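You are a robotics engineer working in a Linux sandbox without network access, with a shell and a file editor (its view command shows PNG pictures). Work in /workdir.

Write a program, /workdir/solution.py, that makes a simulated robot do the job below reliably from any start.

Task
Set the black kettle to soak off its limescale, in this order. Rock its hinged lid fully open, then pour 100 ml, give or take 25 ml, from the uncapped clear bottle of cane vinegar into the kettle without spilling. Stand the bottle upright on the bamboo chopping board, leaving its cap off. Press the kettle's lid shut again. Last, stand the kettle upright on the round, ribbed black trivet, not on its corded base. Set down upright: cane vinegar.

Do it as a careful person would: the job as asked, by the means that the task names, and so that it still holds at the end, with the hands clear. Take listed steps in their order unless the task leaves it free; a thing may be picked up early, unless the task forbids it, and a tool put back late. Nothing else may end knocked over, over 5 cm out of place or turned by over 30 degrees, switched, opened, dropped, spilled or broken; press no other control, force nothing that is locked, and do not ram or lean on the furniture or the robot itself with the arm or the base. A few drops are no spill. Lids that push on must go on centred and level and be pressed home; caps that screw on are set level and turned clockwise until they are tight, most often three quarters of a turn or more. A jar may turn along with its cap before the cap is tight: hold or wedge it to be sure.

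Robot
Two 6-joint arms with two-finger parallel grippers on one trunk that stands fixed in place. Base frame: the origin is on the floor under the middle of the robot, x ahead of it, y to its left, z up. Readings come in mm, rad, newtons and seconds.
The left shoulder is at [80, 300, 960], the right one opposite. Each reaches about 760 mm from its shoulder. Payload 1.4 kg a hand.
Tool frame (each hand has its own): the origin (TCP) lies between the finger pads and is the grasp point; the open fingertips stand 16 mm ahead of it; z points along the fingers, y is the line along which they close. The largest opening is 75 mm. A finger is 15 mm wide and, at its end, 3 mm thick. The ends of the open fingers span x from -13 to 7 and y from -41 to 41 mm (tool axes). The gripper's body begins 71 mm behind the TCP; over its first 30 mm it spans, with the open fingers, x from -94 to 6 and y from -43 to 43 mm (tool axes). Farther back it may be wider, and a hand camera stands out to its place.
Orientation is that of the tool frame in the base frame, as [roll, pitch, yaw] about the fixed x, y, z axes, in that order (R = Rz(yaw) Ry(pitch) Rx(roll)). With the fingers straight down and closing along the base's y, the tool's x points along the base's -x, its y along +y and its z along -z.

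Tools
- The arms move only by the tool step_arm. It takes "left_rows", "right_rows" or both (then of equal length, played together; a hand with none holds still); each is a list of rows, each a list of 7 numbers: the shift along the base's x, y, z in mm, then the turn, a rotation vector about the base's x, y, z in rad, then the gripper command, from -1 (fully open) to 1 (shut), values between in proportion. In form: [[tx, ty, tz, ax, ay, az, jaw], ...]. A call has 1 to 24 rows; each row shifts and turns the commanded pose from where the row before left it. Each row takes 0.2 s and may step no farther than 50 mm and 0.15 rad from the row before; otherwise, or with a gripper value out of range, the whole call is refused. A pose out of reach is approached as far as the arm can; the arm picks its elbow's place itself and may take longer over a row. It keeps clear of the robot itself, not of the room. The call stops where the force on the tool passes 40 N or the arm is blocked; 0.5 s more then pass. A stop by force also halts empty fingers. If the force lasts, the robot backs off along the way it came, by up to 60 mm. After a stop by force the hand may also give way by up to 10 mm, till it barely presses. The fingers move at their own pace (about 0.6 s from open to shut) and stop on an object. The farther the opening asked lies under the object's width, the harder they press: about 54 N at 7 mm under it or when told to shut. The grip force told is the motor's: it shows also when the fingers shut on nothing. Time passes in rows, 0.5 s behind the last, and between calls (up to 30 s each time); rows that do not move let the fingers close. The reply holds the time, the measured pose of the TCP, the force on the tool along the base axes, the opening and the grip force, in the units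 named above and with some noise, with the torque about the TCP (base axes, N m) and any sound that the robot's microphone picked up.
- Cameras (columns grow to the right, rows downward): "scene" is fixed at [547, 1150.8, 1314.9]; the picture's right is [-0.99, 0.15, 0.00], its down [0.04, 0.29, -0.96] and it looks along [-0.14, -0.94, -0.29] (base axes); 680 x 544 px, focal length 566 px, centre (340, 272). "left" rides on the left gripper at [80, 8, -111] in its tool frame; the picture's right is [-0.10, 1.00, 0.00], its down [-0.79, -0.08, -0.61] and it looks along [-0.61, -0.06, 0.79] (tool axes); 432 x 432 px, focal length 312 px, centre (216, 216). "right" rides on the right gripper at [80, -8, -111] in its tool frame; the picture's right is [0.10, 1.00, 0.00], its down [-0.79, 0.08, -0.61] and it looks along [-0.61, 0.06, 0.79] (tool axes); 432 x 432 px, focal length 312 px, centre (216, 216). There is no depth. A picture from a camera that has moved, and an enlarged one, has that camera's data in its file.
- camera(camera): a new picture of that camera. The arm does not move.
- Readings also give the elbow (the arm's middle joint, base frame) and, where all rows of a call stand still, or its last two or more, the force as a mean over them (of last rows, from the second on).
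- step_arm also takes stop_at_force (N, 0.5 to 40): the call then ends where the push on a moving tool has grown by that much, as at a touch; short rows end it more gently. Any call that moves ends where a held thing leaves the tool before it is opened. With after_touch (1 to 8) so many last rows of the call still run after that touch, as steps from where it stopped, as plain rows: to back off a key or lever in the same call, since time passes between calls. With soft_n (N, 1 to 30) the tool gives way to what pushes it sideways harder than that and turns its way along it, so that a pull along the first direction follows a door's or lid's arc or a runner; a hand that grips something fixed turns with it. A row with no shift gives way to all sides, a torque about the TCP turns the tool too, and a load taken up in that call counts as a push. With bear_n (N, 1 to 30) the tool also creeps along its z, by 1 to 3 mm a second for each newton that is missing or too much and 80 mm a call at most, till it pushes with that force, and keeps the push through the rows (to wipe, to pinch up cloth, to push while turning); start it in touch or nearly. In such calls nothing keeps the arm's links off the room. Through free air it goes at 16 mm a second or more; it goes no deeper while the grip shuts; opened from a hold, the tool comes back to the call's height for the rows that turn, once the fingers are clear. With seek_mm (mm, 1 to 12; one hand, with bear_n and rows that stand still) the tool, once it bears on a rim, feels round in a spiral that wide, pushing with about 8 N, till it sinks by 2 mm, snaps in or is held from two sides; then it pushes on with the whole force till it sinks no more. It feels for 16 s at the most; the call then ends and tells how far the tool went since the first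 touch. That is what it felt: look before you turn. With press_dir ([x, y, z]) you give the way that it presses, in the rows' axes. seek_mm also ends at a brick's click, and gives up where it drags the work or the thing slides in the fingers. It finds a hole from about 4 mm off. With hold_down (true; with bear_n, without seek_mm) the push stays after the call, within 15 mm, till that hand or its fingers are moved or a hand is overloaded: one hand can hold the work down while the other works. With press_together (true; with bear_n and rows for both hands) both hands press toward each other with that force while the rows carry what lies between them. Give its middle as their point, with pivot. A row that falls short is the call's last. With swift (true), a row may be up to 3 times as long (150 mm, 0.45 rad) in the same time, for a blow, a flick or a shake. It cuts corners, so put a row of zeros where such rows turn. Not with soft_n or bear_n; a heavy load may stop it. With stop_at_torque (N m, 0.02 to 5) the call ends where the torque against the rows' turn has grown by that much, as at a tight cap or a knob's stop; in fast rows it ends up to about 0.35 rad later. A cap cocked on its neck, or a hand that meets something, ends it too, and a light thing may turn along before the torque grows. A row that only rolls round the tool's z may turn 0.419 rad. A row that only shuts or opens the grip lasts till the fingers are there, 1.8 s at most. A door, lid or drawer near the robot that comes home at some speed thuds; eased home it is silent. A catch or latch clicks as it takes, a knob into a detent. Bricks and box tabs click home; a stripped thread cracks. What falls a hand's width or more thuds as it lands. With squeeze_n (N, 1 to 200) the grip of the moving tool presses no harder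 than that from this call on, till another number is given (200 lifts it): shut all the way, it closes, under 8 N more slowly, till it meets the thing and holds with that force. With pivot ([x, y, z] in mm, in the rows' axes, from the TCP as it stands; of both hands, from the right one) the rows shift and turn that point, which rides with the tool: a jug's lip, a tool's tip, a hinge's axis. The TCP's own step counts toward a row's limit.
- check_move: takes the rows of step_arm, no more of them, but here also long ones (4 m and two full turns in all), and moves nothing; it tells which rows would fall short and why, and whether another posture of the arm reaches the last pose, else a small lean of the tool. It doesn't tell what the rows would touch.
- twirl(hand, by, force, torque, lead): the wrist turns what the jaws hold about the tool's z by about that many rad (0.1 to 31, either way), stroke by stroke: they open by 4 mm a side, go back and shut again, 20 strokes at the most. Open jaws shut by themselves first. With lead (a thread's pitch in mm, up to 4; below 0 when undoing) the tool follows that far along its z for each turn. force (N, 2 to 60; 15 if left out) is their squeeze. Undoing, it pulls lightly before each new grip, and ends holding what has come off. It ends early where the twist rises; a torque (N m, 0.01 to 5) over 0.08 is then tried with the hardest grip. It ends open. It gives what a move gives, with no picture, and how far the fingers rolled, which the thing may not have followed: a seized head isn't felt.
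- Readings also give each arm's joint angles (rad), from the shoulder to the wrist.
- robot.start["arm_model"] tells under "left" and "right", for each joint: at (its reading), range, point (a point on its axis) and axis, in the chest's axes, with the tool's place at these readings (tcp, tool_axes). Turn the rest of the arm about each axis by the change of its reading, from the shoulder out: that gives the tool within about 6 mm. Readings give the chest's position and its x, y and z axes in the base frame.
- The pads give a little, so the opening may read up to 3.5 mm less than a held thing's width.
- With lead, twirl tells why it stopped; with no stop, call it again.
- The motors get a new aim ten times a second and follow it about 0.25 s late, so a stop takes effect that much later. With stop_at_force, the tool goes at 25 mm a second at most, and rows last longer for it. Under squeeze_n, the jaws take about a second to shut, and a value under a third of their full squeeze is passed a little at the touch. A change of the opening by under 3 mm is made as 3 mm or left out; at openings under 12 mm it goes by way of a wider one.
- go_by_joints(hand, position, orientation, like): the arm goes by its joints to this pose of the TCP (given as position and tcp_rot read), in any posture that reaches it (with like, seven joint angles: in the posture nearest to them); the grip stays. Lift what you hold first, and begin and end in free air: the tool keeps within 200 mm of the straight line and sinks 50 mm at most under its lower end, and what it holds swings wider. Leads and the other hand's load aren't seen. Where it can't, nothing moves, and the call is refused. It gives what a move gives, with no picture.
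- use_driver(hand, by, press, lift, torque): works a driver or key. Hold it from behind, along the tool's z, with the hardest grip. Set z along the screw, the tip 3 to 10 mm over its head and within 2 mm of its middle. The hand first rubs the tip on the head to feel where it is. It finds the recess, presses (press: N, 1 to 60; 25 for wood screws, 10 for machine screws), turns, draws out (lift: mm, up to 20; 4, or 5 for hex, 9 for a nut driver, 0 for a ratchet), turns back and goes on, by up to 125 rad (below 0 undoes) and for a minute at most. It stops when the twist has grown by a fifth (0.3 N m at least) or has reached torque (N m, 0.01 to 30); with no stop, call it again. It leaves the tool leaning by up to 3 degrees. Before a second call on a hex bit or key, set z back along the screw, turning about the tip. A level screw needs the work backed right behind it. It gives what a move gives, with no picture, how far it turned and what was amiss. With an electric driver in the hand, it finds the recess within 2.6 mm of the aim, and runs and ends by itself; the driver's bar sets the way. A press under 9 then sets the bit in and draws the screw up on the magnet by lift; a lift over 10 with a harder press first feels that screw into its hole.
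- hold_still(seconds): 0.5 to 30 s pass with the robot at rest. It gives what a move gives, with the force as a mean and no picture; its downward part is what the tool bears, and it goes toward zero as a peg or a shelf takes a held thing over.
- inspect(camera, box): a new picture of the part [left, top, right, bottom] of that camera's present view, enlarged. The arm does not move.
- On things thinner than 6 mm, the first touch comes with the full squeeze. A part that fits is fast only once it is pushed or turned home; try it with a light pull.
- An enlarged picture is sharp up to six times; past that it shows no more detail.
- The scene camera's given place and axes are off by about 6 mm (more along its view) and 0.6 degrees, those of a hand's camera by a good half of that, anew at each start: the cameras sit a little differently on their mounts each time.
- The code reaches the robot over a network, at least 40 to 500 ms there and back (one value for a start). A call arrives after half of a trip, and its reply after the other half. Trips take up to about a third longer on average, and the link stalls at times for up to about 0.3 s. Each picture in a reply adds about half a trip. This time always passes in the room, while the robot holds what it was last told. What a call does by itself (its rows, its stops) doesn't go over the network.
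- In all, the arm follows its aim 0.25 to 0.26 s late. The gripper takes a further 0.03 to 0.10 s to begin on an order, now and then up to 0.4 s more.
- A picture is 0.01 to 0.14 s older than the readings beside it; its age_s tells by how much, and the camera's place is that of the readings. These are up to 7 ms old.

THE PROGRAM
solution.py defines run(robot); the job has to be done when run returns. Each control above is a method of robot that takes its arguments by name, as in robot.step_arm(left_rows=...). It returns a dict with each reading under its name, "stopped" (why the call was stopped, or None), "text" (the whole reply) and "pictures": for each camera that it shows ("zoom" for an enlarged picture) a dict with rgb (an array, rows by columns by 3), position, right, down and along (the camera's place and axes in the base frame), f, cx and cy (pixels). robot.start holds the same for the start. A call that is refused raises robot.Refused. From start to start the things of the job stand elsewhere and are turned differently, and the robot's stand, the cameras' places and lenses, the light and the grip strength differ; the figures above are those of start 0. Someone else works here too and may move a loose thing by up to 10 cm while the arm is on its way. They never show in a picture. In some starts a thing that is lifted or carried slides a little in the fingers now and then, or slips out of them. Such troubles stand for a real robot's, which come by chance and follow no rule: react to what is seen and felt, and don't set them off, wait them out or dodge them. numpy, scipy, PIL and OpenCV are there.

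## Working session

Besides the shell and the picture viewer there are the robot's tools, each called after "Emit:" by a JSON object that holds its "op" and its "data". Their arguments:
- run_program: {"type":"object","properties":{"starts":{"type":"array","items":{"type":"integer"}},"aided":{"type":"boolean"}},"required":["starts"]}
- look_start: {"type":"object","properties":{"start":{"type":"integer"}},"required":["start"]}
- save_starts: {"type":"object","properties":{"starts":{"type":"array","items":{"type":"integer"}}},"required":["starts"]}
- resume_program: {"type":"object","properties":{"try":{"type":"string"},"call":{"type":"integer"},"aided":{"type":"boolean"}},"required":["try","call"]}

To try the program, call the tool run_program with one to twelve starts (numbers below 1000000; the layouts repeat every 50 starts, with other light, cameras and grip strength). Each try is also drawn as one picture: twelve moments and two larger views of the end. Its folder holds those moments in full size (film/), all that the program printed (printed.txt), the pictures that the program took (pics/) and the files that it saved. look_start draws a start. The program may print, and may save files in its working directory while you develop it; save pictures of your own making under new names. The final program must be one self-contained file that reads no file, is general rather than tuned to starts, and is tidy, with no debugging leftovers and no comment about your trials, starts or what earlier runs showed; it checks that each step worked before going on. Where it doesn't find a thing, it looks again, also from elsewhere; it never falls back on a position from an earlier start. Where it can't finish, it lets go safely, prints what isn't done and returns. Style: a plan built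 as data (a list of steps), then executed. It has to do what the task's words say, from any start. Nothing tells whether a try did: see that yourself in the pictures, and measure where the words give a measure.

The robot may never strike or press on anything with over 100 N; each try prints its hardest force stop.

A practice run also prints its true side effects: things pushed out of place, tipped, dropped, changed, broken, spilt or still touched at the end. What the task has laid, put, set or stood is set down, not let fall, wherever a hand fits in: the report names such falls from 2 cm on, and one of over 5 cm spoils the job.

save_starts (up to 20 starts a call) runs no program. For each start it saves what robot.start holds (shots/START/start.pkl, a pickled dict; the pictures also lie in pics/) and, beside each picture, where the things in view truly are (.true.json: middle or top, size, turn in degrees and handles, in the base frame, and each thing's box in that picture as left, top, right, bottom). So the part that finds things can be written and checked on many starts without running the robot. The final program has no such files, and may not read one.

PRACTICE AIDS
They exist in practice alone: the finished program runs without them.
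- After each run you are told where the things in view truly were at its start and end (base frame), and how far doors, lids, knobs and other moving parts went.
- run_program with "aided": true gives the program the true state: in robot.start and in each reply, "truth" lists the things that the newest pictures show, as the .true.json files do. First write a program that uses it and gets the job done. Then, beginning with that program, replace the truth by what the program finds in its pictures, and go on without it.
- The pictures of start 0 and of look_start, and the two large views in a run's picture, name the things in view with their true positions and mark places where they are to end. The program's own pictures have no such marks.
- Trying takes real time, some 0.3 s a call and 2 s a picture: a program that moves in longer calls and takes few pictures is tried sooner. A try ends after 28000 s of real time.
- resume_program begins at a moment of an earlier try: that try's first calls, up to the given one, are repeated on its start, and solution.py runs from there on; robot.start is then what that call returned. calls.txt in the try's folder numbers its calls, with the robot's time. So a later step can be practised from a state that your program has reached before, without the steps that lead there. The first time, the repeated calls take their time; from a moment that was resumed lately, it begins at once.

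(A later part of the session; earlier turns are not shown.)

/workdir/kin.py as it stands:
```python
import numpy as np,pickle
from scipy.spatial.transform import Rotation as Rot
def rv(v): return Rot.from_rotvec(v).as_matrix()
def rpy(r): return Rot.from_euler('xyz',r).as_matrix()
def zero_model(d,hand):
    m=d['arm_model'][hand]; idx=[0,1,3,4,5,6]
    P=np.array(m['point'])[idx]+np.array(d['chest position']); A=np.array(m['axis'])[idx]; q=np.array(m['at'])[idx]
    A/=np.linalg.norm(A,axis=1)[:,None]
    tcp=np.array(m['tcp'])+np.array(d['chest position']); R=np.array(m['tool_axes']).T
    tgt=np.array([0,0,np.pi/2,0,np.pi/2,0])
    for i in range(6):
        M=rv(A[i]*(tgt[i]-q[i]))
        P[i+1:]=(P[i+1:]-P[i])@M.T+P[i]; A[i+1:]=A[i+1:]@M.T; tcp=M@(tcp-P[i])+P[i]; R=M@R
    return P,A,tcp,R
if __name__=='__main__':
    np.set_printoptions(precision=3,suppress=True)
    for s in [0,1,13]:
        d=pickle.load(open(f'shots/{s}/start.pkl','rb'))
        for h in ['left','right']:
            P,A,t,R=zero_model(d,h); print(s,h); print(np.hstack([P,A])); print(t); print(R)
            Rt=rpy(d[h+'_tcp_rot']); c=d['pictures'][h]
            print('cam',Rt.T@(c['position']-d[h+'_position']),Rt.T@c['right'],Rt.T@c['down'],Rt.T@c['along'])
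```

```bash
cd /workdir && cat src/kin.py src/vis.py src/arm.py
```

```text
import contextlib
import copy
import itertools
from dataclasses import dataclass

import cv2
import numpy as np
from scipy.optimize import least_squares
from scipy.spatial.transform import Rotation

X, Y, Z = np.eye(3)
BASE = {"left": np.array([60.0, 300.0, 960.0]), "right": np.array([60.0, -300.0, 960.0])}
UPPER, FORE, FORE_RISE, WRIST, HAND, HAND_OFFSET = 264.0, 245.0, 60.0, 74.0, 166.3, 44.0
LOW = np.array([-2.55, -1.536, 0.035, -1.536, -1.536, -2.059])
HIGH = np.array([2.55, 2.059, 3.054, 1.536, 1.536, 2.059])
TOOL_AT_REST = np.array([[0.0, 0, 1], [0, 1, 0], [-1, 0, 0]])


def turn(vector):
    return cv2.Rodrigues(np.asarray(vector, float))[0]


def rotvec(matrix):
    return Rotation.from_matrix(matrix).as_rotvec()


def unit(v):
    return np.asarray(v, float) / np.linalg.norm(v)


def heading(angle):
    return np.array([np.cos(angle), np.sin(angle), 0.0])


def wrap(angle):
    return (angle + np.pi) % (2 * np.pi) - np.pi


def aim(yaw, pitch, roll=0.0):
    """Tool axes for fingers that point along a heading, pitched down and rolled (degrees)."""
    yaw, pitch, roll = np.radians([yaw, pitch, roll])
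    return turn(Z * yaw) @ turn(Y * pitch) @ turn(X * roll) @ TOOL_AT_REST


def chain(hand, q):
    """Points on the six joint axes, the axes, and the tool's position and axes."""
    r1 = turn(Z * q[0])
    shoulder = BASE[hand] + r1 @ (20 * X)
    r2 = r1 @ turn(Y * q[1])
    elbow = shoulder + r2 @ (UPPER * Z)
    r3 = r2 @ turn(Y * (q[2] - np.pi / 2))
    wrist = elbow + r3 @ (FORE * X + FORE_RISE * Z)
    r4 = r3 @ turn(Y * q[3])
    knuckle = wrist + r4 @ (WRIST * X)
    r5 = r4 @ turn(Z * q[4])
    rot = r5 @ turn(X * q[5]) @ TOOL_AT_REST
    tcp = knuckle + rot @ (HAND_OFFSET * X + HAND * Z)
    points = np.array([BASE[hand], shoulder, elbow, wrist, knuckle, knuckle])
    return points, np.array([Z, r1[:, 1], r1[:, 1], r1[:, 1], r4[:, 2], r5[:, 0]]), tcp, rot


def forward(hand, q):
    return chain(hand, q)[2:]


def inverse(hand, tcp, rot):
    """Joint angles for a tool pose, and the least room that is left to a limit (rad; below 0: out of reach)."""
    knuckle = tcp - rot @ (HAND_OFFSET * X + HAND * Z) - BASE[hand]
    q0 = np.arctan2(knuckle[1], knuckle[0])
    r1 = turn(Z * q0)
    local = r1.T @ rot
    q4 = np.arcsin(np.clip(local[1, 2], -1, 1))
    slope = np.arctan2(-local[2, 2], local[0, 2])
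    out = np.hypot(knuckle[0], knuckle[1]) - 20 - WRIST * np.cos(slope)
    up = knuckle[2] + WRIST * np.sin(slope)
    fore, span = np.hypot(FORE, FORE_RISE), np.hypot(out, up)
    bend = np.arccos(np.clip((span ** 2 - UPPER ** 2 - fore ** 2) / (2 * UPPER * fore), -1, 1))
    q1 = np.arctan2(out, up) - np.arctan2(fore * np.sin(bend), UPPER + fore * np.cos(bend))
    q2 = bend + np.arctan2(FORE_RISE, FORE)
    q3 = wrap(slope - (q1 + q2 - np.pi / 2))
    rest = (turn(Y * slope) @ turn(Z * q4)).T @ local @ TOOL_AT_REST.T
    q = np.array([q0, q1, q2, q3, q4, np.arctan2(rest[2, 1], rest[1, 1])])
    stretch = (UPPER + fore - 6 - span) / 100
    return q, min((q - LOW).min(), (HIGH - q).min(), stretch)


# ---------------------------------------------------------------- pictures and model fitting

def frame(rot=np.eye(3), position=(0, 0, 0)):
    matrix = np.eye(4)
    matrix[:3, :3], matrix[:3, 3] = rot, position
    return matrix


def carry(matrix, points):
    return np.asarray(points) @ matrix[:3, :3].T + matrix[:3, 3]


def nudged(pose, step, about=(0, 0, 0)):
    """A pose shifted by step[:3] and turned by step[3:6] round one of its own points (world axes)."""
    rot, centre = turn(step[3:6]), carry(pose, about)
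    return frame(rot, centre - rot @ centre + step[:3]) @ pose


def ring(radius, height, count=48, centre=(0, 0)):
    a = np.arange(count) * 2 * np.pi / count
    return np.c_[centre[0] + radius * np.cos(a), centre[1] + radius * np.sin(a), np.full(count, height)]


class Picture:
    """A picture with its camera's pose; 'layers' holds the maps that edges and lines are sought in."""

    MIXES = {"grey": (1, 1, 1), "blue": (-5.5, -0.5, 4.5), "glass": (4, -5, 4)}

    def __init__(self, data, pose=None):
        u, _, vt = np.linalg.svd(np.c_[data["right"], data["down"], data["along"]])
        self.rgb, self.pose = data["rgb"], frame(u @ vt, data["position"]) if pose is None else pose
        self.f, self.centre = data["f"], np.array([data["cx"] - 0.5, data["cy"] - 0.5])
        self.seen = np.ones(self.rgb.shape[:2], np.float32)
        light = self.rgb.astype(np.float32) + 14
        light /= light.mean((0, 1))
        self.light = light / cv2.GaussianBlur(light.mean(2), (0, 0), 14)[..., None]
        self.layers = {}

    def layer(self, name, blur):
        if (name, blur) not in self.layers:
            self.layers[name, blur] = cv2.GaussianBlur(self.light @ np.float32(self.MIXES[name]) / 3, (0, 0), blur)
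        return self.layers[name, blur]

    def pixels(self, local):
        return self.centre + self.f * local[..., :2] / np.maximum(local[..., 2:], 5.0)

    def project(self, points):
        return self.pixels(carry(np.linalg.inv(self.pose), points))

    def cover(self, parts):
        """Which pixels convex parts, given in the camera's axes, cover."""
        covered = np.zeros(self.seen.shape, np.uint8)
        for part in parts:
            cv2.fillConvexPoly(covered, cv2.convexHull(self.pixels(part).round().astype(np.int32)), 1)
        return covered > 0

    def hide(self, parts):
        if parts:
            self.seen = self.seen * (1 - cv2.dilate(self.cover(parts).astype(np.uint8), np.ones((9, 9))))


def sample(image, pixels, border=cv2.BORDER_REPLICATE):
    flat = np.ascontiguousarray(pixels, np.float32).reshape(-1, 2)
    padded = np.zeros((len(flat) // 512 + 1, 512, 2), np.float32)
    padded.reshape(-1, 2)[:len(flat)] = flat
    values = cv2.remap(image, padded, None, cv2.INTER_LINEAR, borderMode=border)
    return values.reshape(-1, *image.shape[2:])[:len(flat)].reshape(*pixels.shape[:-1], *image.shape[2:])


def outline(parts, local_of, step):
    """Points on the joint outline of convex parts: (point, a point farther along it, part number).

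    The outside lies to the same side of each pair. local_of takes a part's points to camera axes.
    """
    hulls, found = [], []
    for k, part in enumerate(parts):
        local = local_of(part)
        flat = (1000 * local[:, :2] / np.maximum(local[:, 2:], 5.0)).astype(np.float32)
        order = cv2.convexHull(flat, returnPoints=False)[:, 0]
        hulls.append(flat[order])
        corners = part[np.r_[order, order[0]]]
        run = np.r_[0, np.cumsum(np.linalg.norm(np.diff(corners, axis=0), axis=1))]
        at = np.arange(step[k] / 2, run[-1], step[k])
        pair = [np.stack([np.interp(at + d, run, c, period=run[-1]) for c in corners.T], 1) for d in (0, 1.0, -1.0)]
        found.append(np.c_[pair[0], pair[0] + (pair[1] - pair[2]) / 2, np.full(len(at), k)])
    found = np.vstack(found)
    local = local_of(found[:, :3])
    flat, keep = 1000 * local[:, :2] / np.maximum(local[:, 2:], 5.0), local[:, 2] > 30
    for k, hull in enumerate(hulls):
        side = np.roll(hull, -1, 0) - hull
        side /= np.linalg.norm(side, axis=1, keepdims=True) + 1e-9
        offset = flat[:, None] - hull
        depth = (side[:, 0] * offset[..., 1] - side[:, 1] * offset[..., 0]).min(1)
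        keep &= (found[:, 6] == k) | (depth < -200 / local[:, 2])
    return found[keep, :3], found[keep, 3:6], found[keep, 6].astype(int)


class Marks:
    """Model points to be matched: each is an edge (width 0) or a line of some width (mm) in a layer."""

    def __init__(self, points, onward, layer="grey", width=0.0, contrast=0.5, moving=None, signed=True, weight=1.0):
        self.points, self.onward, self.layer, self.width, self.contrast = points, onward, layer, width, contrast
        self.signed, self.weight = signed, weight
        self.moving = np.zeros(len(points), bool) if moving is None else moving


def evidence(picture, marks, pixels, normals, width, blur):
    """How well each pixel shows the mark: 1 for the expected contrast or more, 0 for none."""
    image = picture.layer(marks.layer, blur)
    if marks.width:
        out = normals * (0.5 * width + 1.2 * blur + 0.4)
        middle = sample(image, pixels)
        rise = np.minimum(middle - sample(image, pixels + out), middle - sample(image, pixels - out))
    else:
        out = normals * (1.2 * blur)
        rise = sample(image, pixels + out) - sample(image, pixels - out)
    return (rise if marks.signed else np.abs(rise)) / marks.contrast


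def placed(picture, marks, to_camera):
    """Pixels, normals and pixels per mm of marks; to_camera holds the fixed and the moving part's transform."""
    both = np.stack([marks.points, marks.onward])
    local = np.where(marks.moving[:, None], carry(to_camera[1], both), carry(to_camera[0], both))
    here, there = picture.pixels(local)
    along = there - here
    along /= np.linalg.norm(along, axis=1, keepdims=True) + 1e-9
    return here, np.c_[along[:, 1], -along[:, 0]], picture.f / np.maximum(local[0, :, 2], 5.0)


def fit(sightings, start, spread, reaches=(6, 4, 2.5, 1.5, 1.5)):
    """Least-squares fit of parameters to pictures, with a Gaussian prior round zero.

    A sighting is (picture, marks_of, pose_of): pose_of(x) gives the thing's transforms to the camera, and
    marks_of(transforms) its marks. Returns the parameters and the share of marks matched in each picture.
    In each round the marks are sought within the next of the reaches (mm).
    """
    x, spread = np.array(start, float), np.asarray(spread, float)
    for reach in reaches:
        matches, shares = [], []
        for picture, marks_of, pose_of in sightings:
            to_camera, hits, tried = pose_of(x), 0, 0
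            for marks in marks_of(to_camera):
                if not len(marks.points):
                    continue
                pixels, normals, scale = placed(picture, marks, to_camera)
                span = max(2.0, reach * np.median(scale))
                shifts = np.linspace(-span, span, 2 * int(np.ceil(span * 2)) + 1)
                probes = pixels[:, None] + shifts[:, None] * normals[:, None]
                seen = sample(picture.seen, probes, cv2.BORDER_CONSTANT) > 0.99
                score = seen * evidence(picture, marks, probes, normals[:, None],
                                        (marks.width * scale)[:, None, None], 0.9)
                peak = np.zeros_like(score)
                peak[:, 1:-1] = (score[:, 1:-1] >= score[:, :-2]) & (score[:, 1:-1] > score[:, 2:]) & seen[:, 2:] & seen[:, :-2]
                best = np.argmax(peak * np.tanh(np.maximum(score, 0)) * (1 - 0.5 * (shifts / span) ** 2), 1)
                best, rows = np.clip(best, 1, len(shifts) - 2), np.arange(len(best))
                a, b, c = (score[rows, best + d] for d in (-1, 0, 1))
                offset = shifts[best] + (shifts[1] - shifts[0]) * np.clip(0.5 * (a - c) / (a - 2 * b + c - 1e-9), -1, 1)
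                weight = peak[rows, best] * np.clip(b, 0, 1) * (b > 0.25)
                tried += seen[:, len(shifts) // 2].sum()
                hits += ((weight > 0) & (np.abs(offset) < np.maximum(1.2, 1.3 * scale))).sum()
                matches.append((picture, marks, pose_of, pixels + offset[:, None] * normals, normals, weight,
                                span, np.hypot(0.6, 0.6 * scale)))
            shares.append(hits / max(tried, 25))

        def misses(x):
            poses = {id(m[2]): None for m in matches}
            for m in matches:
                if poses[id(m[2])] is None:
                    poses[id(m[2])] = m[2](x)
            return np.concatenate([((placed(m[0], m[1], poses[id(m[2])])[0] - m[3]) * m[4]).sum(1) for m in matches])

        if not matches:
            return x, [0.0] * len(sightings)
        weight, noise = np.concatenate([m[5] for m in matches]), np.concatenate([m[7] for m in matches])
        span = np.concatenate([np.full(len(m[5]), m[6]) for m in matches])
        miss = misses(x)
        slopes = np.stack([(misses(x + 0.01 * d) - miss) * 100 for d in np.diag(spread)], 1)
        step = np.zeros(len(x))
        for width in (1.0, 0.6, 0.4, 0.3):
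            w = weight / noise ** 2 / (1 + ((miss + slopes @ step) / np.maximum(width * span, 0.6)) ** 2) ** 2
            normal = slopes.T @ (slopes * w[:, None]) + np.eye(len(x))
            step = -np.linalg.solve(normal, slopes.T @ (w * miss) + x / spread)
        x = x + step * spread
    return x, shares


def scan(picture, all_marks, to_camera, changes, blur):
    """The mean evidence for a thing's marks under each of many rigid changes, given in the camera's axes."""
    scores = []
    for marks in (marks for marks in all_marks if len(marks.points)):
        _, normals, scale = placed(picture, marks, to_camera)
        local = np.where(marks.moving[:, None], carry(to_camera[1], marks.points), carry(to_camera[0], marks.points))
        parts = []
        for part in np.array_split(changes.astype(np.float32), len(changes) // 2000 + 1):
            pixels = picture.pixels(local.astype(np.float32) @ part[:, :3, :3].transpose(0, 2, 1) + part[:, None, :3, 3])
            seen = sample(picture.seen, pixels, cv2.BORDER_CONSTANT)
            found = np.tanh(evidence(picture, marks, pixels, normals, (marks.width * scale)[:, None], blur))
            parts.append((seen * np.maximum(found, -0.3)).mean(1) / (0.5 + 0.5 * seen.mean(1)))
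        scores.append(np.concatenate(parts))
    return np.average(scores, 0, [marks.weight for marks in all_marks if len(marks.points)])


# ---------------------------------------------------------------- moving an arm

STIFFNESS = np.array([80.0, 80.0, 80.0, 10.0, 10.0, 10.0])
SAFE_LOW = np.maximum(LOW + 0.01, [-9, -9, 0.42, -9, -9, -9])
SAFE_HIGH = HIGH - 0.01
FINGER_BALLS = np.array([[-3, 2, 8, 9], [-5, 4, -10, 11], [-14, 6, -35, 16], [-25, 6, -58, 20]], float)
HAND_BALLS = np.array([[-20, 24, -88, 27], [-20, -24, -88, 27], [-68, 24, -88, 27], [-68, -24, -88, 27],
                       [-44, 0, -135, 38], [-44, 0, -170, 42], [40, 0, -115, 18], [80, 0, -116, 28]], float)


class Trouble(Exception):
    """A step did not go as planned."""


class Link:
    """The robot's controls, with the newest readings kept at hand."""

    def __init__(self, robot):
        self.robot, self.start, self.state = robot, robot.start, robot.start

    def call(self, control, **arguments):
        try:
            reply = getattr(self.robot, control)(**arguments)
        except self.robot.Refused as refusal:
            raise Trouble(f"{control} was refused: {refusal}") from refusal
        if "left_position" in reply:
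            self.state = reply
        return reply


@dataclass
class Load:
    """A thing in the fingers: the tool's pose where it was taken, its own pose in the tool frame, the fingers' gap."""

    thing: object
    home: np.ndarray
    seat: np.ndarray
    gap: float


def pose_of_joints(hand, q):
    return frame(*forward(hand, q)[::-1])


def joints_of_pose(hand, pose):
    return inverse(hand, pose[:3, 3], pose[:3, :3])[0]


def between(a, b, share):
    rot = turn(share * rotvec(b[:3, :3] @ a[:3, :3].T)) @ a[:3, :3]
    return frame(rot, a[:3, 3] + share * (b[:3, 3] - a[:3, 3]))


def apart(a, b):
    return np.linalg.norm(b[:3, 3] - a[:3, 3]), np.linalg.norm(rotvec(b[:3, :3] @ a[:3, :3].T))


def shifted(pose, shift):
    return frame(position=shift) @ pose


def drawn_back(pose, distance, rise=0.0):
    return shifted(pose, rise * Z - distance * unit(pose[:3, 2] * (1, 1, 0)))


def sag(hand, q, weight, centre):
    """How far each joint gives under a weight (N) that hangs at a point of the tool frame."""
    points, axes, tcp, rot = chain(hand, q)
    torque = (np.cross(tcp + rot @ centre - points, -weight * Z) * axes).sum(1) / 1000
    return torque / STIFFNESS


def counter_post(height):
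    """The counter and what lies on it up to some height, as one very wide post."""
    return [[10300.0, 0.0, COUNTER + height, 10000.0]]


def clearance(hand, q, posts, fingers=True):
    """The distance between the arm and each of some upright posts (x, y, top, radius)."""
    points, _, tcp, rot = chain(hand, q)
    balls = HAND_BALLS
    if fingers:
        side = FINGER_BALLS + (0, 37.5, 0, 0)
        balls = np.vstack([balls, side, side * (1, -1, 1, 1)])
    forearm = [points[3] + share * (points[2] - points[3]) for share in (0, 0.3, 0.6, 1)]
    centres, radii = np.vstack([tcp + balls[:, :3] @ rot.T, forearm]), np.r_[balls[:, 3], [42] * 4]
    aside = np.linalg.norm(centres[:, None, :2] - posts[:, :2], axis=2) - posts[:, 3]
    above = centres[:, 2:] - posts[:, 2]
    distance = np.hypot(np.maximum(aside, 0), np.maximum(above, 0)) + np.minimum(np.maximum(aside, above), 0)
    return (distance - radii[:, None]).min(0)


class Arm:
    """One arm. Poses are true ones: 'offsets' is what the camera has shown the joints' readings to be off by."""

    def __init__(self, link, hand):
        self.link, self.hand = link, hand
        self.offsets, self.trim = np.zeros(6), np.zeros(6)
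        self.load, self.weight, self.centre, self.way_out = None, 0.0, np.zeros(3), None
        self.jaw, self.order = -1.0, self.read()
        self.goal = self.pose()

    def reading(self, name):
        return self.link.state[f"{self.hand}_{name}"]

    def read(self):
        return frame(Rotation.from_euler("xyz", self.reading("tcp_rot")).as_matrix(), self.reading("position"))

    def joints(self):
        return joints_of_pose(self.hand, self.read())

    def pose(self, change=0.0):
        return pose_of_joints(self.hand, self.joints() + self.offsets + change)

    def correct(self, change):
        self.goal = pose_of_joints(self.hand, joints_of_pose(self.hand, self.goal) + change)
        self.offsets = self.offsets + change

    def radial(self, point):
        return np.degrees(np.arctan2(*(point - BASE[self.hand])[1::-1]))

    def order_for(self, pose, share=1.0):
        q = joints_of_pose(self.hand, pose) - self.offsets
        return q + self.trim - sag(self.hand, q, share * self.weight, self.centre)

    def room(self, pose):
        """How far the joints stay from their limits at a pose (rad); below 0 it is out of reach."""
        q = joints_of_pose(self.hand, pose)
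        if np.linalg.norm(forward(self.hand, q)[0] - pose[:3, 3]) > 0.5:
            return -1.0
        return min((q - self.offsets - SAFE_LOW).min(), (SAFE_HIGH - q + self.offsets).min())

    def clear(self, pose, posts, fingers=True):
        return clearance(self.hand, joints_of_pose(self.hand, pose), posts, fingers).min()

    def send(self, orders, step=40.0, swing=0.12, **options):
        """Run through joint orders in rows of at most so many mm and rad."""
        poses = [self.order]
        for q in orders:
            start, end = poses[-1], pose_of_joints(self.hand, np.clip(q, SAFE_LOW, SAFE_HIGH))
            length, angle = apart(start, end)
            count = max(1, int(np.ceil(max(length / step, angle / swing))))
            poses += [between(start, end, (k + 1) / count) for k in range(count)]
        rows = [[*(b - a)[:3, 3].tolist(), *rotvec(b[:3, :3] @ a[:3, :3].T).tolist(), self.jaw]
                for a, b in zip(poses, poses[1:])]
        for first in range(0, len(rows), 24):
            reply = self.link.call("step_arm", **{f"{self.hand}_rows": rows[first:first + 24]}, **options)
            self.order = poses[min(first + 24, len(rows))]
            if reply["stopped"] or "out of reach" in reply["text"]:
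                self.order, self.goal, self.trim = self.read(), self.pose(), np.zeros(6)
                raise Trouble(f"the {self.hand} arm stopped: {reply['stopped'] or 'out of reach'}")

    def line(self, poses, step=40.0, swing=0.12):
        """Poses along straight lines from the present goal through the given ones."""
        path = [self.goal]
        for end in poses:
            length, angle = apart(path[-1], end)
            count = max(1, int(np.ceil(max(length / step, angle / swing))))
            path += [between(path[-1], end, (k + 1) / count) for k in range(count)]
        return path[1:]

    def follow(self, poses, step=30.0, swing=0.1, **options):
        path = self.line(poses, step, swing)
        self.goal = path[-1]
        self.send([self.order_for(pose) for pose in path], min(49.0, 2 * step), min(0.148, 2 * swing), **options)

    def travel(self, pose, posts):
        """Go by the joints, on the shortest of a few routes that keeps clear of the posts."""
        def steps(stops):
            return [a + (b - a) * (k + 1) / count for a, b in zip(stops, stops[1:])
                    for count in [int(np.abs(b - a).max() / 0.08) + 1] for k in range(count)]

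        def detours(q):
            return [[], [q - (0, 0.2, 0, 0, 0, 0)], [q - (0, 0.45, 0, 0, 0, 0)], [np.r_[q[0], -0.45, 1.3, 1.4, 0, 0]]]

        start, end = joints_of_pose(self.hand, self.goal), joints_of_pose(self.hand, pose)
        routes = sorted((steps([start, *a, *b, end]) for a in detours(start) for b in detours(end)), key=len)
        first, last = (clearance(self.hand, q, posts) - 6 for q in (start, end))

        def spare(route):
            gain = 2.0 * np.arange(len(route))[:, None]
            wanted = np.minimum(np.minimum(first + gain, last + gain[::-1]), 35)
            return (np.array([clearance(self.hand, q, posts) for q in route]) - wanted).min()

        route = next((route for route in routes if spare(route) >= 0), None) or max(routes, key=spare)
        self.link.note("route", self, route, spare(route), posts)
        self.goal, self.trim = pose, np.zeros(6)
        self.send([q - self.offsets for q in route], 49.0, 0.148)

    def settle(self, within=1.5, tries=3):
        """Take up what the soft joints are short of the goal."""
        for _ in range(tries):
            length, angle = apart(self.pose(), self.goal)
            if length < within and angle < within / 120:
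                break
            self.trim = self.trim + 0.9 * (joints_of_pose(self.hand, self.goal) - self.offsets - self.joints())
            self.send([self.order_for(self.goal)], 12.0, 0.05)

    def anchor(self, order):
        """Give the arm a joint order as an absolute pose, so that no error is left over from earlier rows."""
        pose = pose_of_joints(self.hand, order)
        self.link.call("go_by_joints", hand=self.hand, position=pose[:3, 3].tolist(),
                       orientation=Rotation.from_matrix(pose[:3, :3]).as_euler("xyz").tolist(),
                       like=list(self.reading("joint angles")))
        self.order = pose

    def grip(self, jaw, **options):
        self.jaw = float(jaw)
        self.link.call("step_arm", **{f"{self.hand}_rows": [[0.0] * 6 + [self.jaw]]}, **options)
        return self.reading("finger_gap")
```

```bash
cd /workdir && cat src/things.py src/eyes.py src/dev5.py
```

```text
# ---------------------------------------------------------------- the things of the job

COUNTER = 900.0
HINGE, KNOB, LID_OPEN = np.array([58.0, 0, 199]), np.array([-16.0, 0, 222]), np.radians(82)
HANDLE = np.array([[55, 0, 178], [96, 0, 182.3], [111.3, 0, 176], [120.6, 0, 162], [122.6, 0, 139],
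                   [127, 0, 70], [121.4, 0, 55], [109.6, 0, 46], [70, 0, 35]])
SWITCH = heading(np.radians(-61.5))
RIM, LIP, LEDGE = 196.0, 203.0, 18.0
RIB_PITCH = 20.4


def lid_frame(angle):
    return nudged(np.eye(4), np.r_[0, 0, 0, 0, angle, 0], HINGE)


def turned_part(*profile, count=48, centre=(0, 0)):
    return np.vstack([ring(radius, height, count, centre) for radius, height in profile])


class Thing:
    """Something that stands upright. Its origin is the middle of its foot; 'pose' is where it was last seen,
    and 'doubt' (mm) is 0 once a hand has looked at it there. A sighting has its pose in the camera's axes, 'view'."""

    name, radius, middle, size, grain = "", 0.0, 0.0, 0.0, 0.0
    body, cover, has_front, least_share = [], [], False, 0.45

    def __init__(self):
        self.pose, self.lid, self.doubt = None, 0.0, 0.0
        self.view, self.share = None, 0.0

    def at(self, pose, lid=0.0):
        other = copy.copy(self)
        other.pose, other.lid = pose, lid
        return other

    def place(self):
        return self.pose[:3, 3]

    def centre(self):
        return carry(self.pose, self.middle * Z)

    def stand(self, level):
        self.pose = frame(turn(self.yaw() * Z), (*self.pose[:2, 3], level))

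    def yaw(self):
        return np.arctan2(self.pose[1, 0], self.pose[0, 0])

    def moved(self, x):
        return nudged(self.pose, np.r_[x[0], x[1], 0, 0, 0, x[2]])

    def seen_from(self, camera, x=np.zeros(4)):
        fixed = np.linalg.inv(camera) @ self.moved(x)
        return fixed, fixed @ lid_frame(self.lid + x[3])

    def parts(self, fixed, moving):
        return [carry(fixed, part) for part in self.body] + [carry(moving, part) for part in self.cover]

    def corners(self):
        return turned_part((self.radius, 0), (self.radius, 1.8 * self.middle), count=4)

    def genuine(self, picture):
        return True

    def posts(self):
        """Upright cylinders that enclose the thing: x, y, top, radius."""
        own = np.array(self.own_posts(), float)
        return np.c_[carry(self.pose, own[:, :3]), own[:, 3]]


class Kettle(Thing):
    """Its x axis points to the handle, where the lid's hinge is too."""

    name, radius, middle, size, grain, has_front = "kettle", 70.0, 135.0, 190.0, 6.0, True

    def __init__(self):
        super().__init__()
        k = np.arange(160) + 0.5
        height, a = 1 - k / 80, k * np.pi * (3 - 5 ** 0.5)
        ball = 11.2 * np.c_[np.sqrt(1 - height ** 2) * np.cos(a), np.sqrt(1 - height ** 2) * np.sin(a), height]
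        pot = turned_part((76, 0), (78.4, 2.5), (78.6, 14), (73.9, 65), (69.4, 105), (58.6, 195), count=64)
        spout = np.array([[-82.3, 2, 195], [-82.3, -2, 195], [-53, 27, 195], [-53, -27, 195], [-63, 0, 161],
                          [-56, 22, 170], [-56, -22, 170]])
        lever = np.array([SWITCH * r + np.cross(Z, SWITCH) * s + Z * z
                          for r in (95, 119) for s in (-11, 11) for z in (19.5, 25.5)])
        dome = turned_part((58.6, 197.5), (58.6, 200.8), (50, 204.4), (23, 208.4), (8, 210.3))
        dome[:, 0] = np.maximum(dome[:, 0], -38)
        cap = turned_part((7, 217), (11.5, 219), (12.5, 222), (11.4, 224.8), (7, 226.7), count=24, centre=KNOB[:2])
        stem = turned_part((5.1, 207), (5.1, 219), count=16, centre=KNOB[:2])
        self.body = [pot, spout, lever] + [np.vstack([a + ball, b + ball]) for a, b in zip(HANDLE, HANDLE[1:])]
        self.cover = [dome, cap, stem]

    def marks(self, to_camera):
        swing = np.linalg.inv(to_camera[0]) @ to_camera[1]
        steps = [5.0, 3.5, 3.0] + [5.0] * (len(self.body) - 3) + [4.0, 2.0, 2.0]
        points, onward, part = outline(self.parts(np.eye(4), swing), lambda p: carry(to_camera[0], p), steps)
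        moving, back = part >= len(self.body), np.linalg.inv(swing)
        points[moving], onward[moving] = carry(back, points[moving]), carry(back, onward[moving])
        return [Marks(points, onward, moving=moving)]

    def round_marks(self, to_camera):
        points, onward, _ = outline([self.body[0]], lambda p: carry(to_camera[0], p), [7.0])
        return [Marks(points, onward)]

    def own_posts(self):
        lid = carry(lid_frame(self.lid), np.vstack([ring(46, 204, 10), [[0, 0, 205]]]))
        return [[0, 0, 200, 62], [0, 0, 150, 69], [0, 0, 80, 78], [-68, 0, 196, 15], [75, 0, 192, 12],
                [98, 0, 193, 12], [118, 0, 178, 13], [126, 0, 135, 12], [*(107 * SWITCH[:2]), 27, 17],
                [*carry(lid_frame(self.lid), KNOB + 5 * Z), 12], *[[*(p + 13 * np.sin(self.lid) * Z), 13] for p in lid]]


class Bottle(Thing):
    """Clear glass: known by the tint of its outline, the label's blue stripes and the white ring on its neck."""

    name, radius, middle, size, grain, least_share = "bottle", 25.0, 100.0, 135.0, 3.0, 0.36

    def __init__(self):
        super().__init__()
        self.body = [turned_part((26, 0), (29, 4), (29, 116), (27.2, 126), (22.9, 140), (13.7, 166)),
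                     turned_part((13.1, 160), (13.1, LIP))]

    def marks(self, to_camera):
        points, onward, _ = outline(self.body, lambda p: carry(to_camera[0], p), [3.5, 3.5])
        label = (points[:, 2] > 25) & (points[:, 2] < 105)
        glass = ~label & (np.abs(points[:, 2] - 183) > 5)
        found = [Marks(points[glass], onward[glass], "glass", contrast=0.14),
                 Marks(points[label][::2], onward[label][::2], contrast=0.35, signed=False, weight=0.4)]
        eye = np.linalg.inv(to_camera[0])[:3, 3]
        for radius, height, layer, width, contrast, arcs in ((29.2, 98.8, "blue", 3.4, 0.45, (0, np.pi)),
                                                             (29.2, 31.4, "blue", 3.4, 0.45, (0,)),
                                                             (15.8, 183.0, "grey", 2.5, 0.3, (0,))):
            a = np.concatenate([arc + np.linspace(-1.15, 1.15, 17) for arc in arcs]) + np.arctan2(eye[1], eye[0])
            arc, ahead = (np.c_[radius * np.cos(b), radius * np.sin(b), np.full(len(a), height)] for b in (a, a + 0.03))
            found.append(Marks(arc, ahead, layer, width, contrast, weight=len(arcs) * 0.8))
        return found

    round_marks = marks

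    def own_posts(self):
        return [[0, 0, 135, 29], [0, 0, 160, 23], [0, 0, LIP, 16]]


class Trivet(Thing):
    """A dark ring, told from the kettle's corded base by its ribs."""

    name, radius, middle, size, grain = "trivet", 90.0, 12.0, 130.0, 5.0

    def marks(self, to_camera):
        hoop = turned_part((87.5, 10), (90, 12), (90, 16), (87.5, LEDGE), count=64)
        points, onward, _ = outline([hoop], lambda p: carry(to_camera[0], p), [5.0])
        return [Marks(points, onward, contrast=0.4)]

    round_marks = marks

    def genuine(self, picture):
        grid = np.mgrid[-64:65:2, -64:65:2].reshape(2, -1).T.astype(float)
        grid = grid[np.hypot(*grid.T) < 64]
        grey = sample(picture.layer("grey", 0.6), picture.pixels(carry(self.view, np.c_[grid, np.full(len(grid), 15.0)])))
        phases = np.array([heading(a)[:2] for a in np.arange(0, np.pi, 0.02)]) @ grid.T * 2 * np.pi / RIB_PITCH
        waves = [np.exp(1j * k * phases) @ (grey - grey.mean()) / len(grid) for k in (1, 2, 3, 4)]
        return np.linalg.norm(waves, axis=0).max() > 0.25 * grey.std()

    def own_posts(self):
        return [[0, 0, LEDGE, 90]]


# ---------------------------------------------------------------- looking

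WORK_AREA = ((320, 840), (-480, 330))
BOARD_SIZE = (460, 372)
STEADY, SHAKY = 0.003, 0.04
FINGER = np.array([[-50.6, 39.9, -35.2], [-18.5, 37.9, 1.7], [-5.6, 37.8, 15.8], [6.2, 38.2, 16.6],
                   [4.8, 41.0, 14.2], [5.0, 45.4, -11.3], [5.8, 57.4, -41.7]])

# The joints' readings are off in ways that turn the hand more than they shift it, and by some play besides.
OFFSET_MODES = np.radians([[0, 1.9, -2.4, 2.4, 0, 0], [-0.9, 0, 0, 0, 1.7, 0], [0, 0, 0, 0, 0, 2.5]])
JOINT_PLAY = np.radians([0.3, 0.3, 0.4, 0.6, 0.6, 0.5])


def search(picture, thing):
    """A thing at its likeliest places within the work area, the best first."""
    (x0, x1), (y0, y1) = WORK_AREA
    places = np.mgrid[x0:x1:thing.grain, y0:y1:thing.grain].reshape(2, -1).T
    facing = np.arctan2(*(picture.pose[:2, 3] - places).T[::-1])
    poses = np.tile(np.eye(4), (len(places), 1, 1))
    poses[:, :3, :3] = Rotation.from_rotvec(np.outer(facing, Z)).as_matrix()
    poses[:, :2, 3], poses[:, 2, 3] = places, COUNTER
    to_camera = np.linalg.inv(picture.pose) @ poses
    model = to_camera[np.argmin(np.linalg.norm(places - places.mean(0), axis=1))]
    changes = to_camera @ np.linalg.inv(model)
    scores = scan(picture, thing.round_marks((model, model)), (model, model), changes, 0.4 * thing.grain)
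    for _ in range(5):
        best = np.argmax(scores)
        yield thing.at(poses[best])
        scores[np.linalg.norm(places - places[best], axis=1) < 60] = -1


def slid(picture, thing, marks_of, slack, depth):
    """The thing where a picture bears out its marks best: within slack (mm) sideways and depth along the view."""
    span, sight = np.arange(-slack, slack + 1, 0.7 * thing.grain), unit(thing.centre() - picture.pose[:3, 3])
    shifts = np.array([(u, v, 0) + w * sight for u in span for v in span for w in np.arange(-depth, depth + 1, 20)])
    changes, here = np.tile(np.eye(4), (len(shifts), 1, 1)), thing.seen_from(picture.pose)
    changes[:, :3, 3] = shifts @ picture.pose[:3, :3]
    best = shifts[np.argmax(scan(picture, marks_of(here), here, changes, 0.7 * thing.grain))]
    return thing.at(shifted(thing.pose, best), thing.lid)


def turnings(picture, kettle):
    """The kettle at those turns of its body and its lid at which it covers the most dark and the least light."""
    grey = cv2.GaussianBlur(picture.rgb.mean(2).astype(np.float32), (0, 0), 1) + 10
    own = np.median(sample(grey, picture.project(kettle.place() + np.mgrid[-40:41:8, -40:41:8, 20:181:16].T)))
    dark = picture.seen * np.clip(4 * np.log(1.6 * own / grey), -1, 1)
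    peaks = []
    for lid in (0, LID_OPEN):
        guesses = [kettle.at(kettle.moved((0, 0, yaw)), lid) for yaw in np.radians(range(0, 360, 5))]
        scores = [dark[picture.cover(guess.parts(*guess.seen_from(picture.pose)))].sum() for guess in guesses]
        peaks += [(scores[k], guess) for k, guess in enumerate(guesses) if scores[k] >= np.roll(scores, 3 - k)[:7].max()]
    return [guess for _, guess in sorted(peaks, key=lambda peak: -peak[0])[:6]]


def locate(picture, thing, slack, depth, wobble):
    """A sighting of the thing near its pose, or None. Wobble (rad) is the doubt about how the camera points."""
    thing = slid(picture, thing, thing.marks, slack, depth)

    def posed(x):
        return thing.at(nudged(thing.pose, x, thing.middle * Z), thing.lid + x[6])

    spread = np.r_[30, 30, 0.5 + 0.3 * depth, wobble, wobble, np.array([0.25, 0.02]) * thing.has_front + 1e-4]
    x, (share,) = fit([(picture, thing.marks, lambda x: posed(x).seen_from(picture.pose))], np.zeros(7), spread,
                      (8, 5, 3, 2, 1.5))
    found = posed(x)
    found.share, found.picture, found.view = share, picture, found.seen_from(picture.pose)[0]
    return found if share >= Thing.least_share else None


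def recognise(guesses, close_up, wobble):
    """A sighting from the first of some guesses at a thing's place that a close picture bears out, or None."""
    for guess in guesses:
        picture = close_up(guess)
        guess = slid(picture, guess, guess.round_marks, 30.0, 60.0)
        rivals = turnings(picture, guess) if guess.has_front else [guess]
        found = [locate(picture, rival, 15.0, 60.0, wobble) for rival in rivals]
        found = [rival for rival in found if rival and rival.genuine(picture)]
        if found:
            return max(found, key=lambda r: (r.share - 0.4) * len(r.marks(r.seen_from(picture.pose))[0].points))
    return None


def free_spot(picture, near):
    """A place on the chopping board with bare wood all round it, or None."""
    level, cell = COUNTER + LEDGE, 4.0
    colours = cv2.GaussianBlur(np.log(picture.rgb.astype(np.float32) + 8), (0, 0), 1)
    pixels = picture.project(np.mgrid[400:800:10, -400:200:10, level:level + 1].reshape(3, -1).T)
    plain = sample(colours, pixels)[sample(picture.seen, pixels, cv2.BORDER_CONSTANT) > 0.99]
    red, green, blue = (colours - np.median(plain[plain[:, 1] >= np.median(plain[:, 1])], 0)).transpose(2, 0, 1)
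    wood = picture.seen * ((red - blue > 0.09) & (red - green > 0.03) & (red > -0.5))
    u, v = np.mgrid[-520:520:cell, -520:520:cell]
    sizes = [tuple(int((side + rim) / cell) | 1 for side in BOARD_SIZE) for rim in (-48, 0, 48)]

    def board_at(yaw):
        places = u[..., None] * heading(yaw) + v[..., None] * heading(yaw + np.pi / 2) + (580, 380, level)
        bare = sample(wood, picture.project(places), cv2.BORDER_CONSTANT)
        core, whole, wider = (cv2.boxFilter(bare, -1, size, normalize=False, borderType=cv2.BORDER_CONSTANT)
                              for size in sizes)
        scores = (2 * whole - core - wider) / (np.prod(sizes[1]) - np.prod(sizes[0]))
        middle = np.unravel_index(np.argmax(scores), scores.shape)
        inside = (abs(v - v[middle]) < BOARD_SIZE[0] / 2 - 20) & (abs(u - u[middle]) < BOARD_SIZE[1] / 2 - 20)
        return scores[middle], places, ((bare > 0.5) & inside).astype(np.uint8)

    score, places, bare = max(map(board_at, np.arange(0, np.pi, np.pi / 60)), key=lambda board: board[0])
    room = cell * cv2.distanceTransform(cv2.medianBlur(bare, 7), cv2.DIST_L2, 5)
    best = np.unravel_index(np.argmax(np.minimum(room, 70) - 0.12 * np.linalg.norm(places - near, axis=2)), room.shape)
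    return places[best] if score > 0.12 and room[best] > 36 else None


class SceneCamera:
    """The fixed camera: it finds things anywhere on the counter, to a centimetre or two."""

    def __init__(self, link):
        self.link = link
        self.whole = Picture(link.start["pictures"]["scene"])
        self.given = self.whole.pose

    def take(self):
        return Picture(self.link.call("camera", camera="scene")["pictures"]["scene"], self.whole.pose)

    def zoom(self, points):
        pixels, size = self.whole.project(points), np.array(self.whole.rgb.shape[1::-1])
        low = np.clip(pixels.min(0), 0, size - 20)
        box = [int(v) for v in (*low, *np.clip(pixels.max(0), low + 20, size))]
        return Picture(self.link.call("inspect", camera="scene", box=box)["pictures"]["zoom"], self.whole.pose)

    def close_up(self, thing):
        corners = np.array([(s, 0, t) for s in (-1, 1) for t in (-1, 1)]) * thing.size
        return self.zoom(thing.centre() + corners)

    def find(self, thing):
        """The best sighting of a thing, where it was or anywhere else; None if there is none."""
        found = [] if thing.pose is None else [recognise([thing], self.close_up, STEADY)]
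        if not any(sighting and sighting.share > 0.62 for sighting in found):
            area = [(x, y, z) for x in WORK_AREA[0] for y in WORK_AREA[1] for z in (COUNTER, COUNTER + 260)]
            found.append(recognise(search(self.zoom(area), thing), self.close_up, STEADY))
        return max(found, key=lambda sighting: sighting.share if sighting else 0)

    def confirm(self, thing, others, depth):
        """A sighting of a thing near its pose, or None. What the other things cover is left out."""
        picture = self.close_up(thing)
        picture.hide([part for other in others for part in other.parts(*other.seen_from(picture.pose))])
        return locate(picture, thing, 30.0, depth, STEADY)

    def shift_since(self, sighting, others):
        """How far a thing has moved since a sighting (mm)."""
        before = sighting.at(self.whole.pose @ sighting.view, sighting.lid)
        found = self.confirm(before, others, 0.0)
        self.link.note("unmoved", found, before)
        return np.linalg.norm(found.place() - before.place()) if found else np.inf

    def calibrate(self, found):
        """Things of known size show how the camera truly points."""
        spread = np.concatenate([[4, 4, 4, 0.007, 0.007, 0.007]] + [[40, 40, 0.1]] * len(found))

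        def misses(x):
            camera = np.linalg.inv(nudged(self.given, x[:6]))
            views = [(thing, camera @ thing.moved(x[6 + 3 * k:])) for k, thing in enumerate(found)]
            off = [self.whole.pixels(carry(view, thing.corners())) - self.whole.pixels(carry(thing.view, thing.corners()))
                   for thing, view in views]
            return np.r_[np.ravel(off) / 0.3, x / spread]

        x = least_squares(misses, 0 * spread, x_scale=spread).x
        self.whole.pose = nudged(self.given, x[:6])
        for k, thing in enumerate(found):
            thing.pose = thing.moved(x[6 + 3 * k:])


class HandCamera:
    """The camera on a gripper: it shows where a thing is from the fingers, and how the hand truly points."""

    def __init__(self, link, arm):
        self.link, self.arm, self.doubt = link, arm, 1.0
        side = 1 if arm.hand == "left" else -1
        right, along = unit([-0.0975 * side, 0.9952, 0]), np.array([-0.6093, -0.0597 * side, 0.7907])
        along = unit(along - right * (along @ right))
        self.mount = frame(np.c_[right, np.cross(along, right), along], [80.3, 8 * side, -110.8])

    def shoot(self):
        return self.link.call("camera", camera=self.arm.hand)["pictures"][self.arm.hand]

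    def calibrate(self):
        """The open fingers' outlines, at the start and now, show how the camera sits on its mount."""
        run = np.r_[0, np.cumsum(np.linalg.norm(np.diff(FINGER, axis=0), axis=1))]
        at = np.arange(0.5, run[-1] - 1, 1.5)
        a, b = (np.stack([np.interp(at + d, run, c) for c in FINGER.T], 1) for d in (0, 0.5))
        marks = Marks(np.vstack([a, a * (1, -1, 1)]), np.vstack([b, (2 * a - b) * (1, -1, 1)]))
        sightings = [(Picture(shot), lambda _: [marks], lambda x: [np.linalg.inv(nudged(self.mount, x))] * 2)
                     for shot in (self.link.start["pictures"][self.arm.hand], self.shoot())]
        x, shares = fit(sightings, np.zeros(6), [2.5, 2.5, 2.5, 0.004, 0.004, 0.004], (7, 5, 3, 2, 1.5, 1))
        if max(shares) > 0.5:
            self.mount = nudged(self.mount, x)

    def take(self):
        """A picture in which the gripper counts as unseen."""
        picture = Picture(self.shoot(), self.arm.pose() @ self.mount)
        finger = np.vstack([FINGER, [[6, 66, -60], [-60, 66, -70], [-60, 40, -45]]])
        finger = finger + Y * (self.arm.reading("finger_gap") - 75) / 2
        body = [[8, -90, -64], [8, 90, -64], [-90, 90, -80], [-90, -90, -80]]
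        picture.hide([carry(np.linalg.inv(self.mount), part) for part in (finger, finger * (1, -1, 1), body)])
        return picture

    def look(self, thing, slack, twist=0.1, swing=0.03):
        """Correct a thing's pose and the arm's offsets from a picture.
        Slack (mm), twist and swing (rad) are the doubts about the thing's place, yaw and lid."""
        arm, picture = self.arm, self.take()
        modes = np.linalg.cholesky(self.doubt ** 2 * OFFSET_MODES.T @ OFFSET_MODES + np.diag(JOINT_PLAY ** 2))
        here = thing.seen_from(picture.pose)
        middle = carry(here[0], thing.middle * Z)
        span = np.linspace(-1, 1, 29) * (0.03 + 0.08 * self.doubt + 2 * slack / middle[2])
        steps = np.array([(*(1.3 * slack * depth * unit(middle)), u, v, 0.05 * self.doubt * roll)
                          for u in span for v in span for roll in (-1, 0, 1) for depth in (-1, 0, 1)])
        changes = np.tile(np.eye(4), (len(steps), 1, 1))
        changes[:, :3, :3], changes[:, :3, 3] = Rotation.from_rotvec(steps[:, 3:]).as_matrix(), steps[:, :3]
        best = changes[np.argmax(scan(picture, thing.marks(here), here, changes, 2.0))]
        spread = np.r_[np.ones(6), slack, slack, np.array([twist, swing]) * thing.has_front + 1e-4]

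        def camera_of(x):
            return arm.pose(modes @ x) @ self.mount

        def off_best(x):
            corners = thing.corners()
            miss = carry(thing.seen_from(camera_of(x[:6]), x[6:])[0], corners) - carry(best @ here[0], corners)
            return np.r_[(miss / (1.4, 1.4, 8)).ravel(), x / spread]

        start = least_squares(off_best, np.zeros(10), x_scale=spread, max_nfev=8).x
        sighting = picture, thing.marks, lambda x: thing.seen_from(camera_of(x[:6]), x[6:])
        yaws = (0, 2 * twist, -2 * twist) if thing.has_front and twist > 0.1 else (0,)
        fits = [fit([sighting], start + yaw * np.eye(10)[8], spread, (7, 6, 4, 3, 2, 1.5, 1.2)) for yaw in yaws]
        x, (share,) = max(fits, key=lambda outcome: outcome[1])
        self.link.note("look", picture, thing.seen_from(camera_of(x[:6]), x[6:]), thing, x, spread, share)
        if share < thing.least_share or np.abs(x / spread).max() > 5:
            raise Trouble(f"the {thing.name} is not where it was last seen")
        arm.correct(modes @ x[:6])
        thing.pose, thing.lid, thing.doubt = thing.moved(x[6:]), thing.lid + x[9], 0.0
        self.doubt = 0.3

    def look_at_load(self):
        """Correct the pose that the held thing has in the fingers."""
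        load, picture = self.arm.load, self.take()

        def seat_of(x):
            return frame(turn(x[3:]), x[:3]) @ load.seat

        def to_camera(x):
            return [np.linalg.inv(self.mount) @ seat_of(x)] * 2

        here, span = to_camera(np.zeros(6)), np.arange(-18, 19, 2.0)
        guesses = np.array([(u, 0, v, 0, a, 0) for u in span for v in span[5:-5] for a in (-0.08, -0.04, 0, 0.04, 0.08)])
        changes = np.array([to_camera(guess)[0] for guess in guesses]) @ np.linalg.inv(here[0])
        best = guesses[np.argmax(scan(picture, load.thing.marks(here), here, changes, 2.0))]
        x, (share,) = fit([(picture, load.thing.marks, to_camera)], best, [8, 1, 3, 0.01, 0.04, 0.01], (4, 3, 2, 1.5))
        self.link.note("seat", picture, to_camera(x), load.thing, x, share)
        if share < load.thing.least_share:
            raise Trouble(f"the {load.thing.name} does not sit in the fingers as it should")
        load.seat = seat_of(x * (1, 0, 1, 0, 1, 0))

import pickle, traceback
PEEK=True
def kaxis(T): return np.array(T['kettle']['centre'][:2])-28*heading(np.radians(T['kettle']['yaw']))[:2]
NOTES=[]
def out(*a): NOTES.append(' '.join(str(v) for v in a))
class DevLink(Link):
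    def __init__(s, robot):
        super().__init__(robot); s.log = [('start', {}, dict(robot.start), {})]; s.n = 0; s.job=None
    def call(s, name, **kw):
        r = super().call(name, **kw); s.n += 1
        if r.get('stopped') or 'out of reach' in r['text']: out('  !!', s.n, r.get('stopped') or 'out of reach')
        if 'heard' in r['text']: out('  heard', s.n, [l for l in r['text'].split('\n') if 'heard' in l])
        s.log.append((name, kw, dict(r), {}))
        return r
    def mark(s, tag=''):
        j=s.job; st={'job':{k:v for k,v in j.__dict__.items() if k not in ('link','scene','left','right','eyes','kettle','trivet','bottle','things','sightings')}}
        st['ss']={k.name:(v.pose,v.lid,v.view) for k,v in j.sightings.items() if v}
        for k in ('left','right','kettle','trivet','bottle'): st[k]={a:b for a,b in getattr(j,k).__dict__.items() if a not in ('link','body','cover','picture','load')}
        for a,e in j.eyes.items(): st['eye'+a.hand]={k:v for k,v in e.__dict__.items() if k not in ('link','arm')}
        st['scene']=j.scene.whole.pose; w=dict(s.start['pictures']['scene']); w['rgb']=w['rgb'].shape; st['whole']=w
        s.log[-1][3]['state']=pickle.dumps(st); out('MARK', s.n, 't', s.state['t'], tag)
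    def save(s):
        o = []
        for name, kw, r, cmd in s.log:
            r = dict(r); r['pictures'] = {c: {k: (cv2.imencode('.png', v)[1] if k == 'rgb' else v) for k, v in p.items()} for c, p in (r.get('pictures') or {}).items()}
            o.append((name, kw, r, cmd))
        pickle.dump(o, open('log.pkl', 'wb')); open('notes.txt','w').write('\n'.join(NOTES)+'\n')
    def truth(s):
        T = {}
        for _, _, r, _ in s.log:
            for x in r.get('truth') or []: T[x['name'] + ('_top' if 'top' in x else '')] = x
        return T
    def err(s,t):
        T=s.truth(); k={'bottle':'cane vinegar bottle'}.get(t.name,t.name)
        if k not in T: return ''
        c=kaxis(T) if k=='kettle' else T[k]['centre'][:2]
        return f"err {(t.place()[:2]-c).round()} tilt {T[k]['tilt']}"+(' yaw %.0f lid %.0f/%s'%(np.degrees(wrap(t.yaw()-np.radians(T[k]['yaw']))),np.degrees(t.lid),T.get('kettle lid',{}).get('now')) if k=='kettle' else '')
    def overlay(s,pic,tc,thing):
        im=cv2.resize((255*(pic.rgb/255.)**.75).astype(np.uint8),None,fx=1.5,fy=1.5,interpolation=cv2.INTER_CUBIC)
        h=cv2.resize(pic.seen,im.shape[1::-1])<.5; im[h]=im[h]*0.8+np.array([0,0,50])
        for m,c in zip(thing.marks(tc),[(255,0,0),(255,128,0),(255,255,0),(255,255,0),(255,0,255)]):
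            if len(m.points):
                for p in placed(pic,m,tc)[0]: cv2.circle(im,tuple(int(round(v)) for v in np.clip((p+.5)*1.5-.5,-999,2999)),1,c,-1)
        cv2.imwrite('o%03d_%s.jpg'%(s.n,thing.name),im[:,:,::-1])
    def peek(s,P,half=150):
        s.job.scene.zoom(np.asarray(P)+np.array([(a,0,b) for a in (-1,1) for b in (-1,1)])*half)
    def note(s,tag,*a):
        if tag=='look':
            pic,tc,t,x,spread,share=a; s.overlay(pic,tc,t); s.log[-1][3]['fit']=(t.name,tc,np.packbits(pic.seen>.5))
            out('   look',s.n,t.name,'share %.2f'%share,'x',(x/spread).round(1),s.err(t.at(t.moved(x[6:]),t.lid+x[9])))
        elif tag=='seat':
            pic,tc,t,x,share=a; s.overlay(pic,tc,t); out('   seat',s.n,'share %.2f'%share,x[:3].round(1),np.degrees(x[3:]).round(1))
        elif tag=='survey':
            for t in a[0]: out('   survey',s.n,t.name,'%.2f'%t.share,t.place().round(),s.err(t)); s.overlay(t.picture,(t.view,t.view@lid_frame(t.lid)),t)
        elif tag=='route':
            arm,route,spare,posts=a; c=min(clearance(arm.hand,q,posts[1:]).min() for q in route) if len(posts)>1 else 99
            if spare<0 or c<20: out('   route',s.n,arm.hand,len(route),'spare %.0f things %.0f'%(spare,c))
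        elif tag=='unmoved':
            f,t=a; out('   unmoved',s.n,t.name,f and ('%.2f'%f.share,(f.place()-t.place()).round()))
            if f: s.overlay(f.picture,(f.view,f.view@lid_frame(f.lid)),f)
        elif tag in ('pinch','down'):
            say(a[0],tag)
            if PEEK and tag=='down': s.peek((a[0].pose()@a[0].load.seat)[:3,3]+80*Z,130); t=a[0].load.thing; out('     ',s.err(t.at(a[0].pose()@a[0].load.seat)),'foot %.0f'%(a[0].pose()@a[0].load.seat)[2,3])
        elif tag=='weigh':
            g,pn,tr=a; W=g@tr/(pn@tr); m=(W[0::2]+W[1::2])/2
            out('   weigh',s.n,'%.3f sd %.3f'%(m.mean(),m.std(ddof=1)),'joints',(g[:,1:4]/pn[1:4]).mean(0),'band %.2f'%((W[0::2]-W[1::2]).mean()/2))
        elif tag=='tip':
            arm,held,tilt=a; say(arm,'tip %.1f at %.2f'%(tilt,tilt_of(arm.pose()@held)))
            if PEEK:
                s.peek(s.job.kettle.place()+Z*230,170); b=s.truth().get('cane vinegar bottle')
                if b: out('     true tilt',b['tilt'],'err',(carry(arm.pose()@held,101.5*Z)-b['centre']).round())
        elif tag=='sink':
            if not NOTES[-1].startswith('   sink'): out('   sink',s.n)
            NOTES[-1]+=' %d:%.1f(%.0f)'%a
        elif tag=='trouble': out('TROUBLE',s.n,[f.name for f in traceback.extract_tb(__import__('sys').exc_info()[2])][1:],__import__('sys').exc_info()[1]); s.call('camera',camera='scene')
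        else: out('  ',tag,s.n,*[np.round(v,2) if isinstance(v,(float,np.ndarray)) else v for v in a])
def say(a, tag=''):
    e = a.pose(); g = a.goal
    out('  ',tag,a.link.n, 't', a.link.state['t'], 'p', e[:3, 3].round(), 'off', (e - g)[:3, 3].round(1), np.degrees(rotvec(e[:3, :3] @ g[:3, :3].T)).round(1), 'lag %.0f' % apart(a.read(), a.order)[0], 'gap', a.reading('finger_gap'),'ofs',np.degrees(a.offsets).round(1))
def main(d,j,first=0,last=99):
    for words,step in PLAN[first:last]:
        if not carry_out(j,words,step): print('NOT DONE',words); return
        d.mark(step.__name__)
def run(robot):
    np.set_printoptions(precision=2, suppress=True, linewidth=220)
    d = DevLink(robot); st=pickle.loads(STATE) if 'STATE' in globals() else None
    if st: w=st['whole']; w['rgb']=np.zeros(w['rgb'],np.uint8); d.start={'pictures':{'scene':w}}
    j=d.job=Job(d)
    if st:
        j.__dict__.update(st['job']); j.scene.whole.pose=st['scene']
        for k in ('left','right','kettle','trivet','bottle'): getattr(j,k).__dict__.update(st[k])
        for a,e in j.eyes.items(): e.__dict__.update(st['eye'+a.hand])
        for k,v in st['ss'].items(): t=j.sightings[getattr(j,k)]=getattr(j,k).at(*v[:2]); t.view=v[2]
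    try: main(d, j, *globals().get('STEPS',()))
    except Exception: traceback.print_exc(file=__import__('sys').stdout)
    finally: d.save()
```

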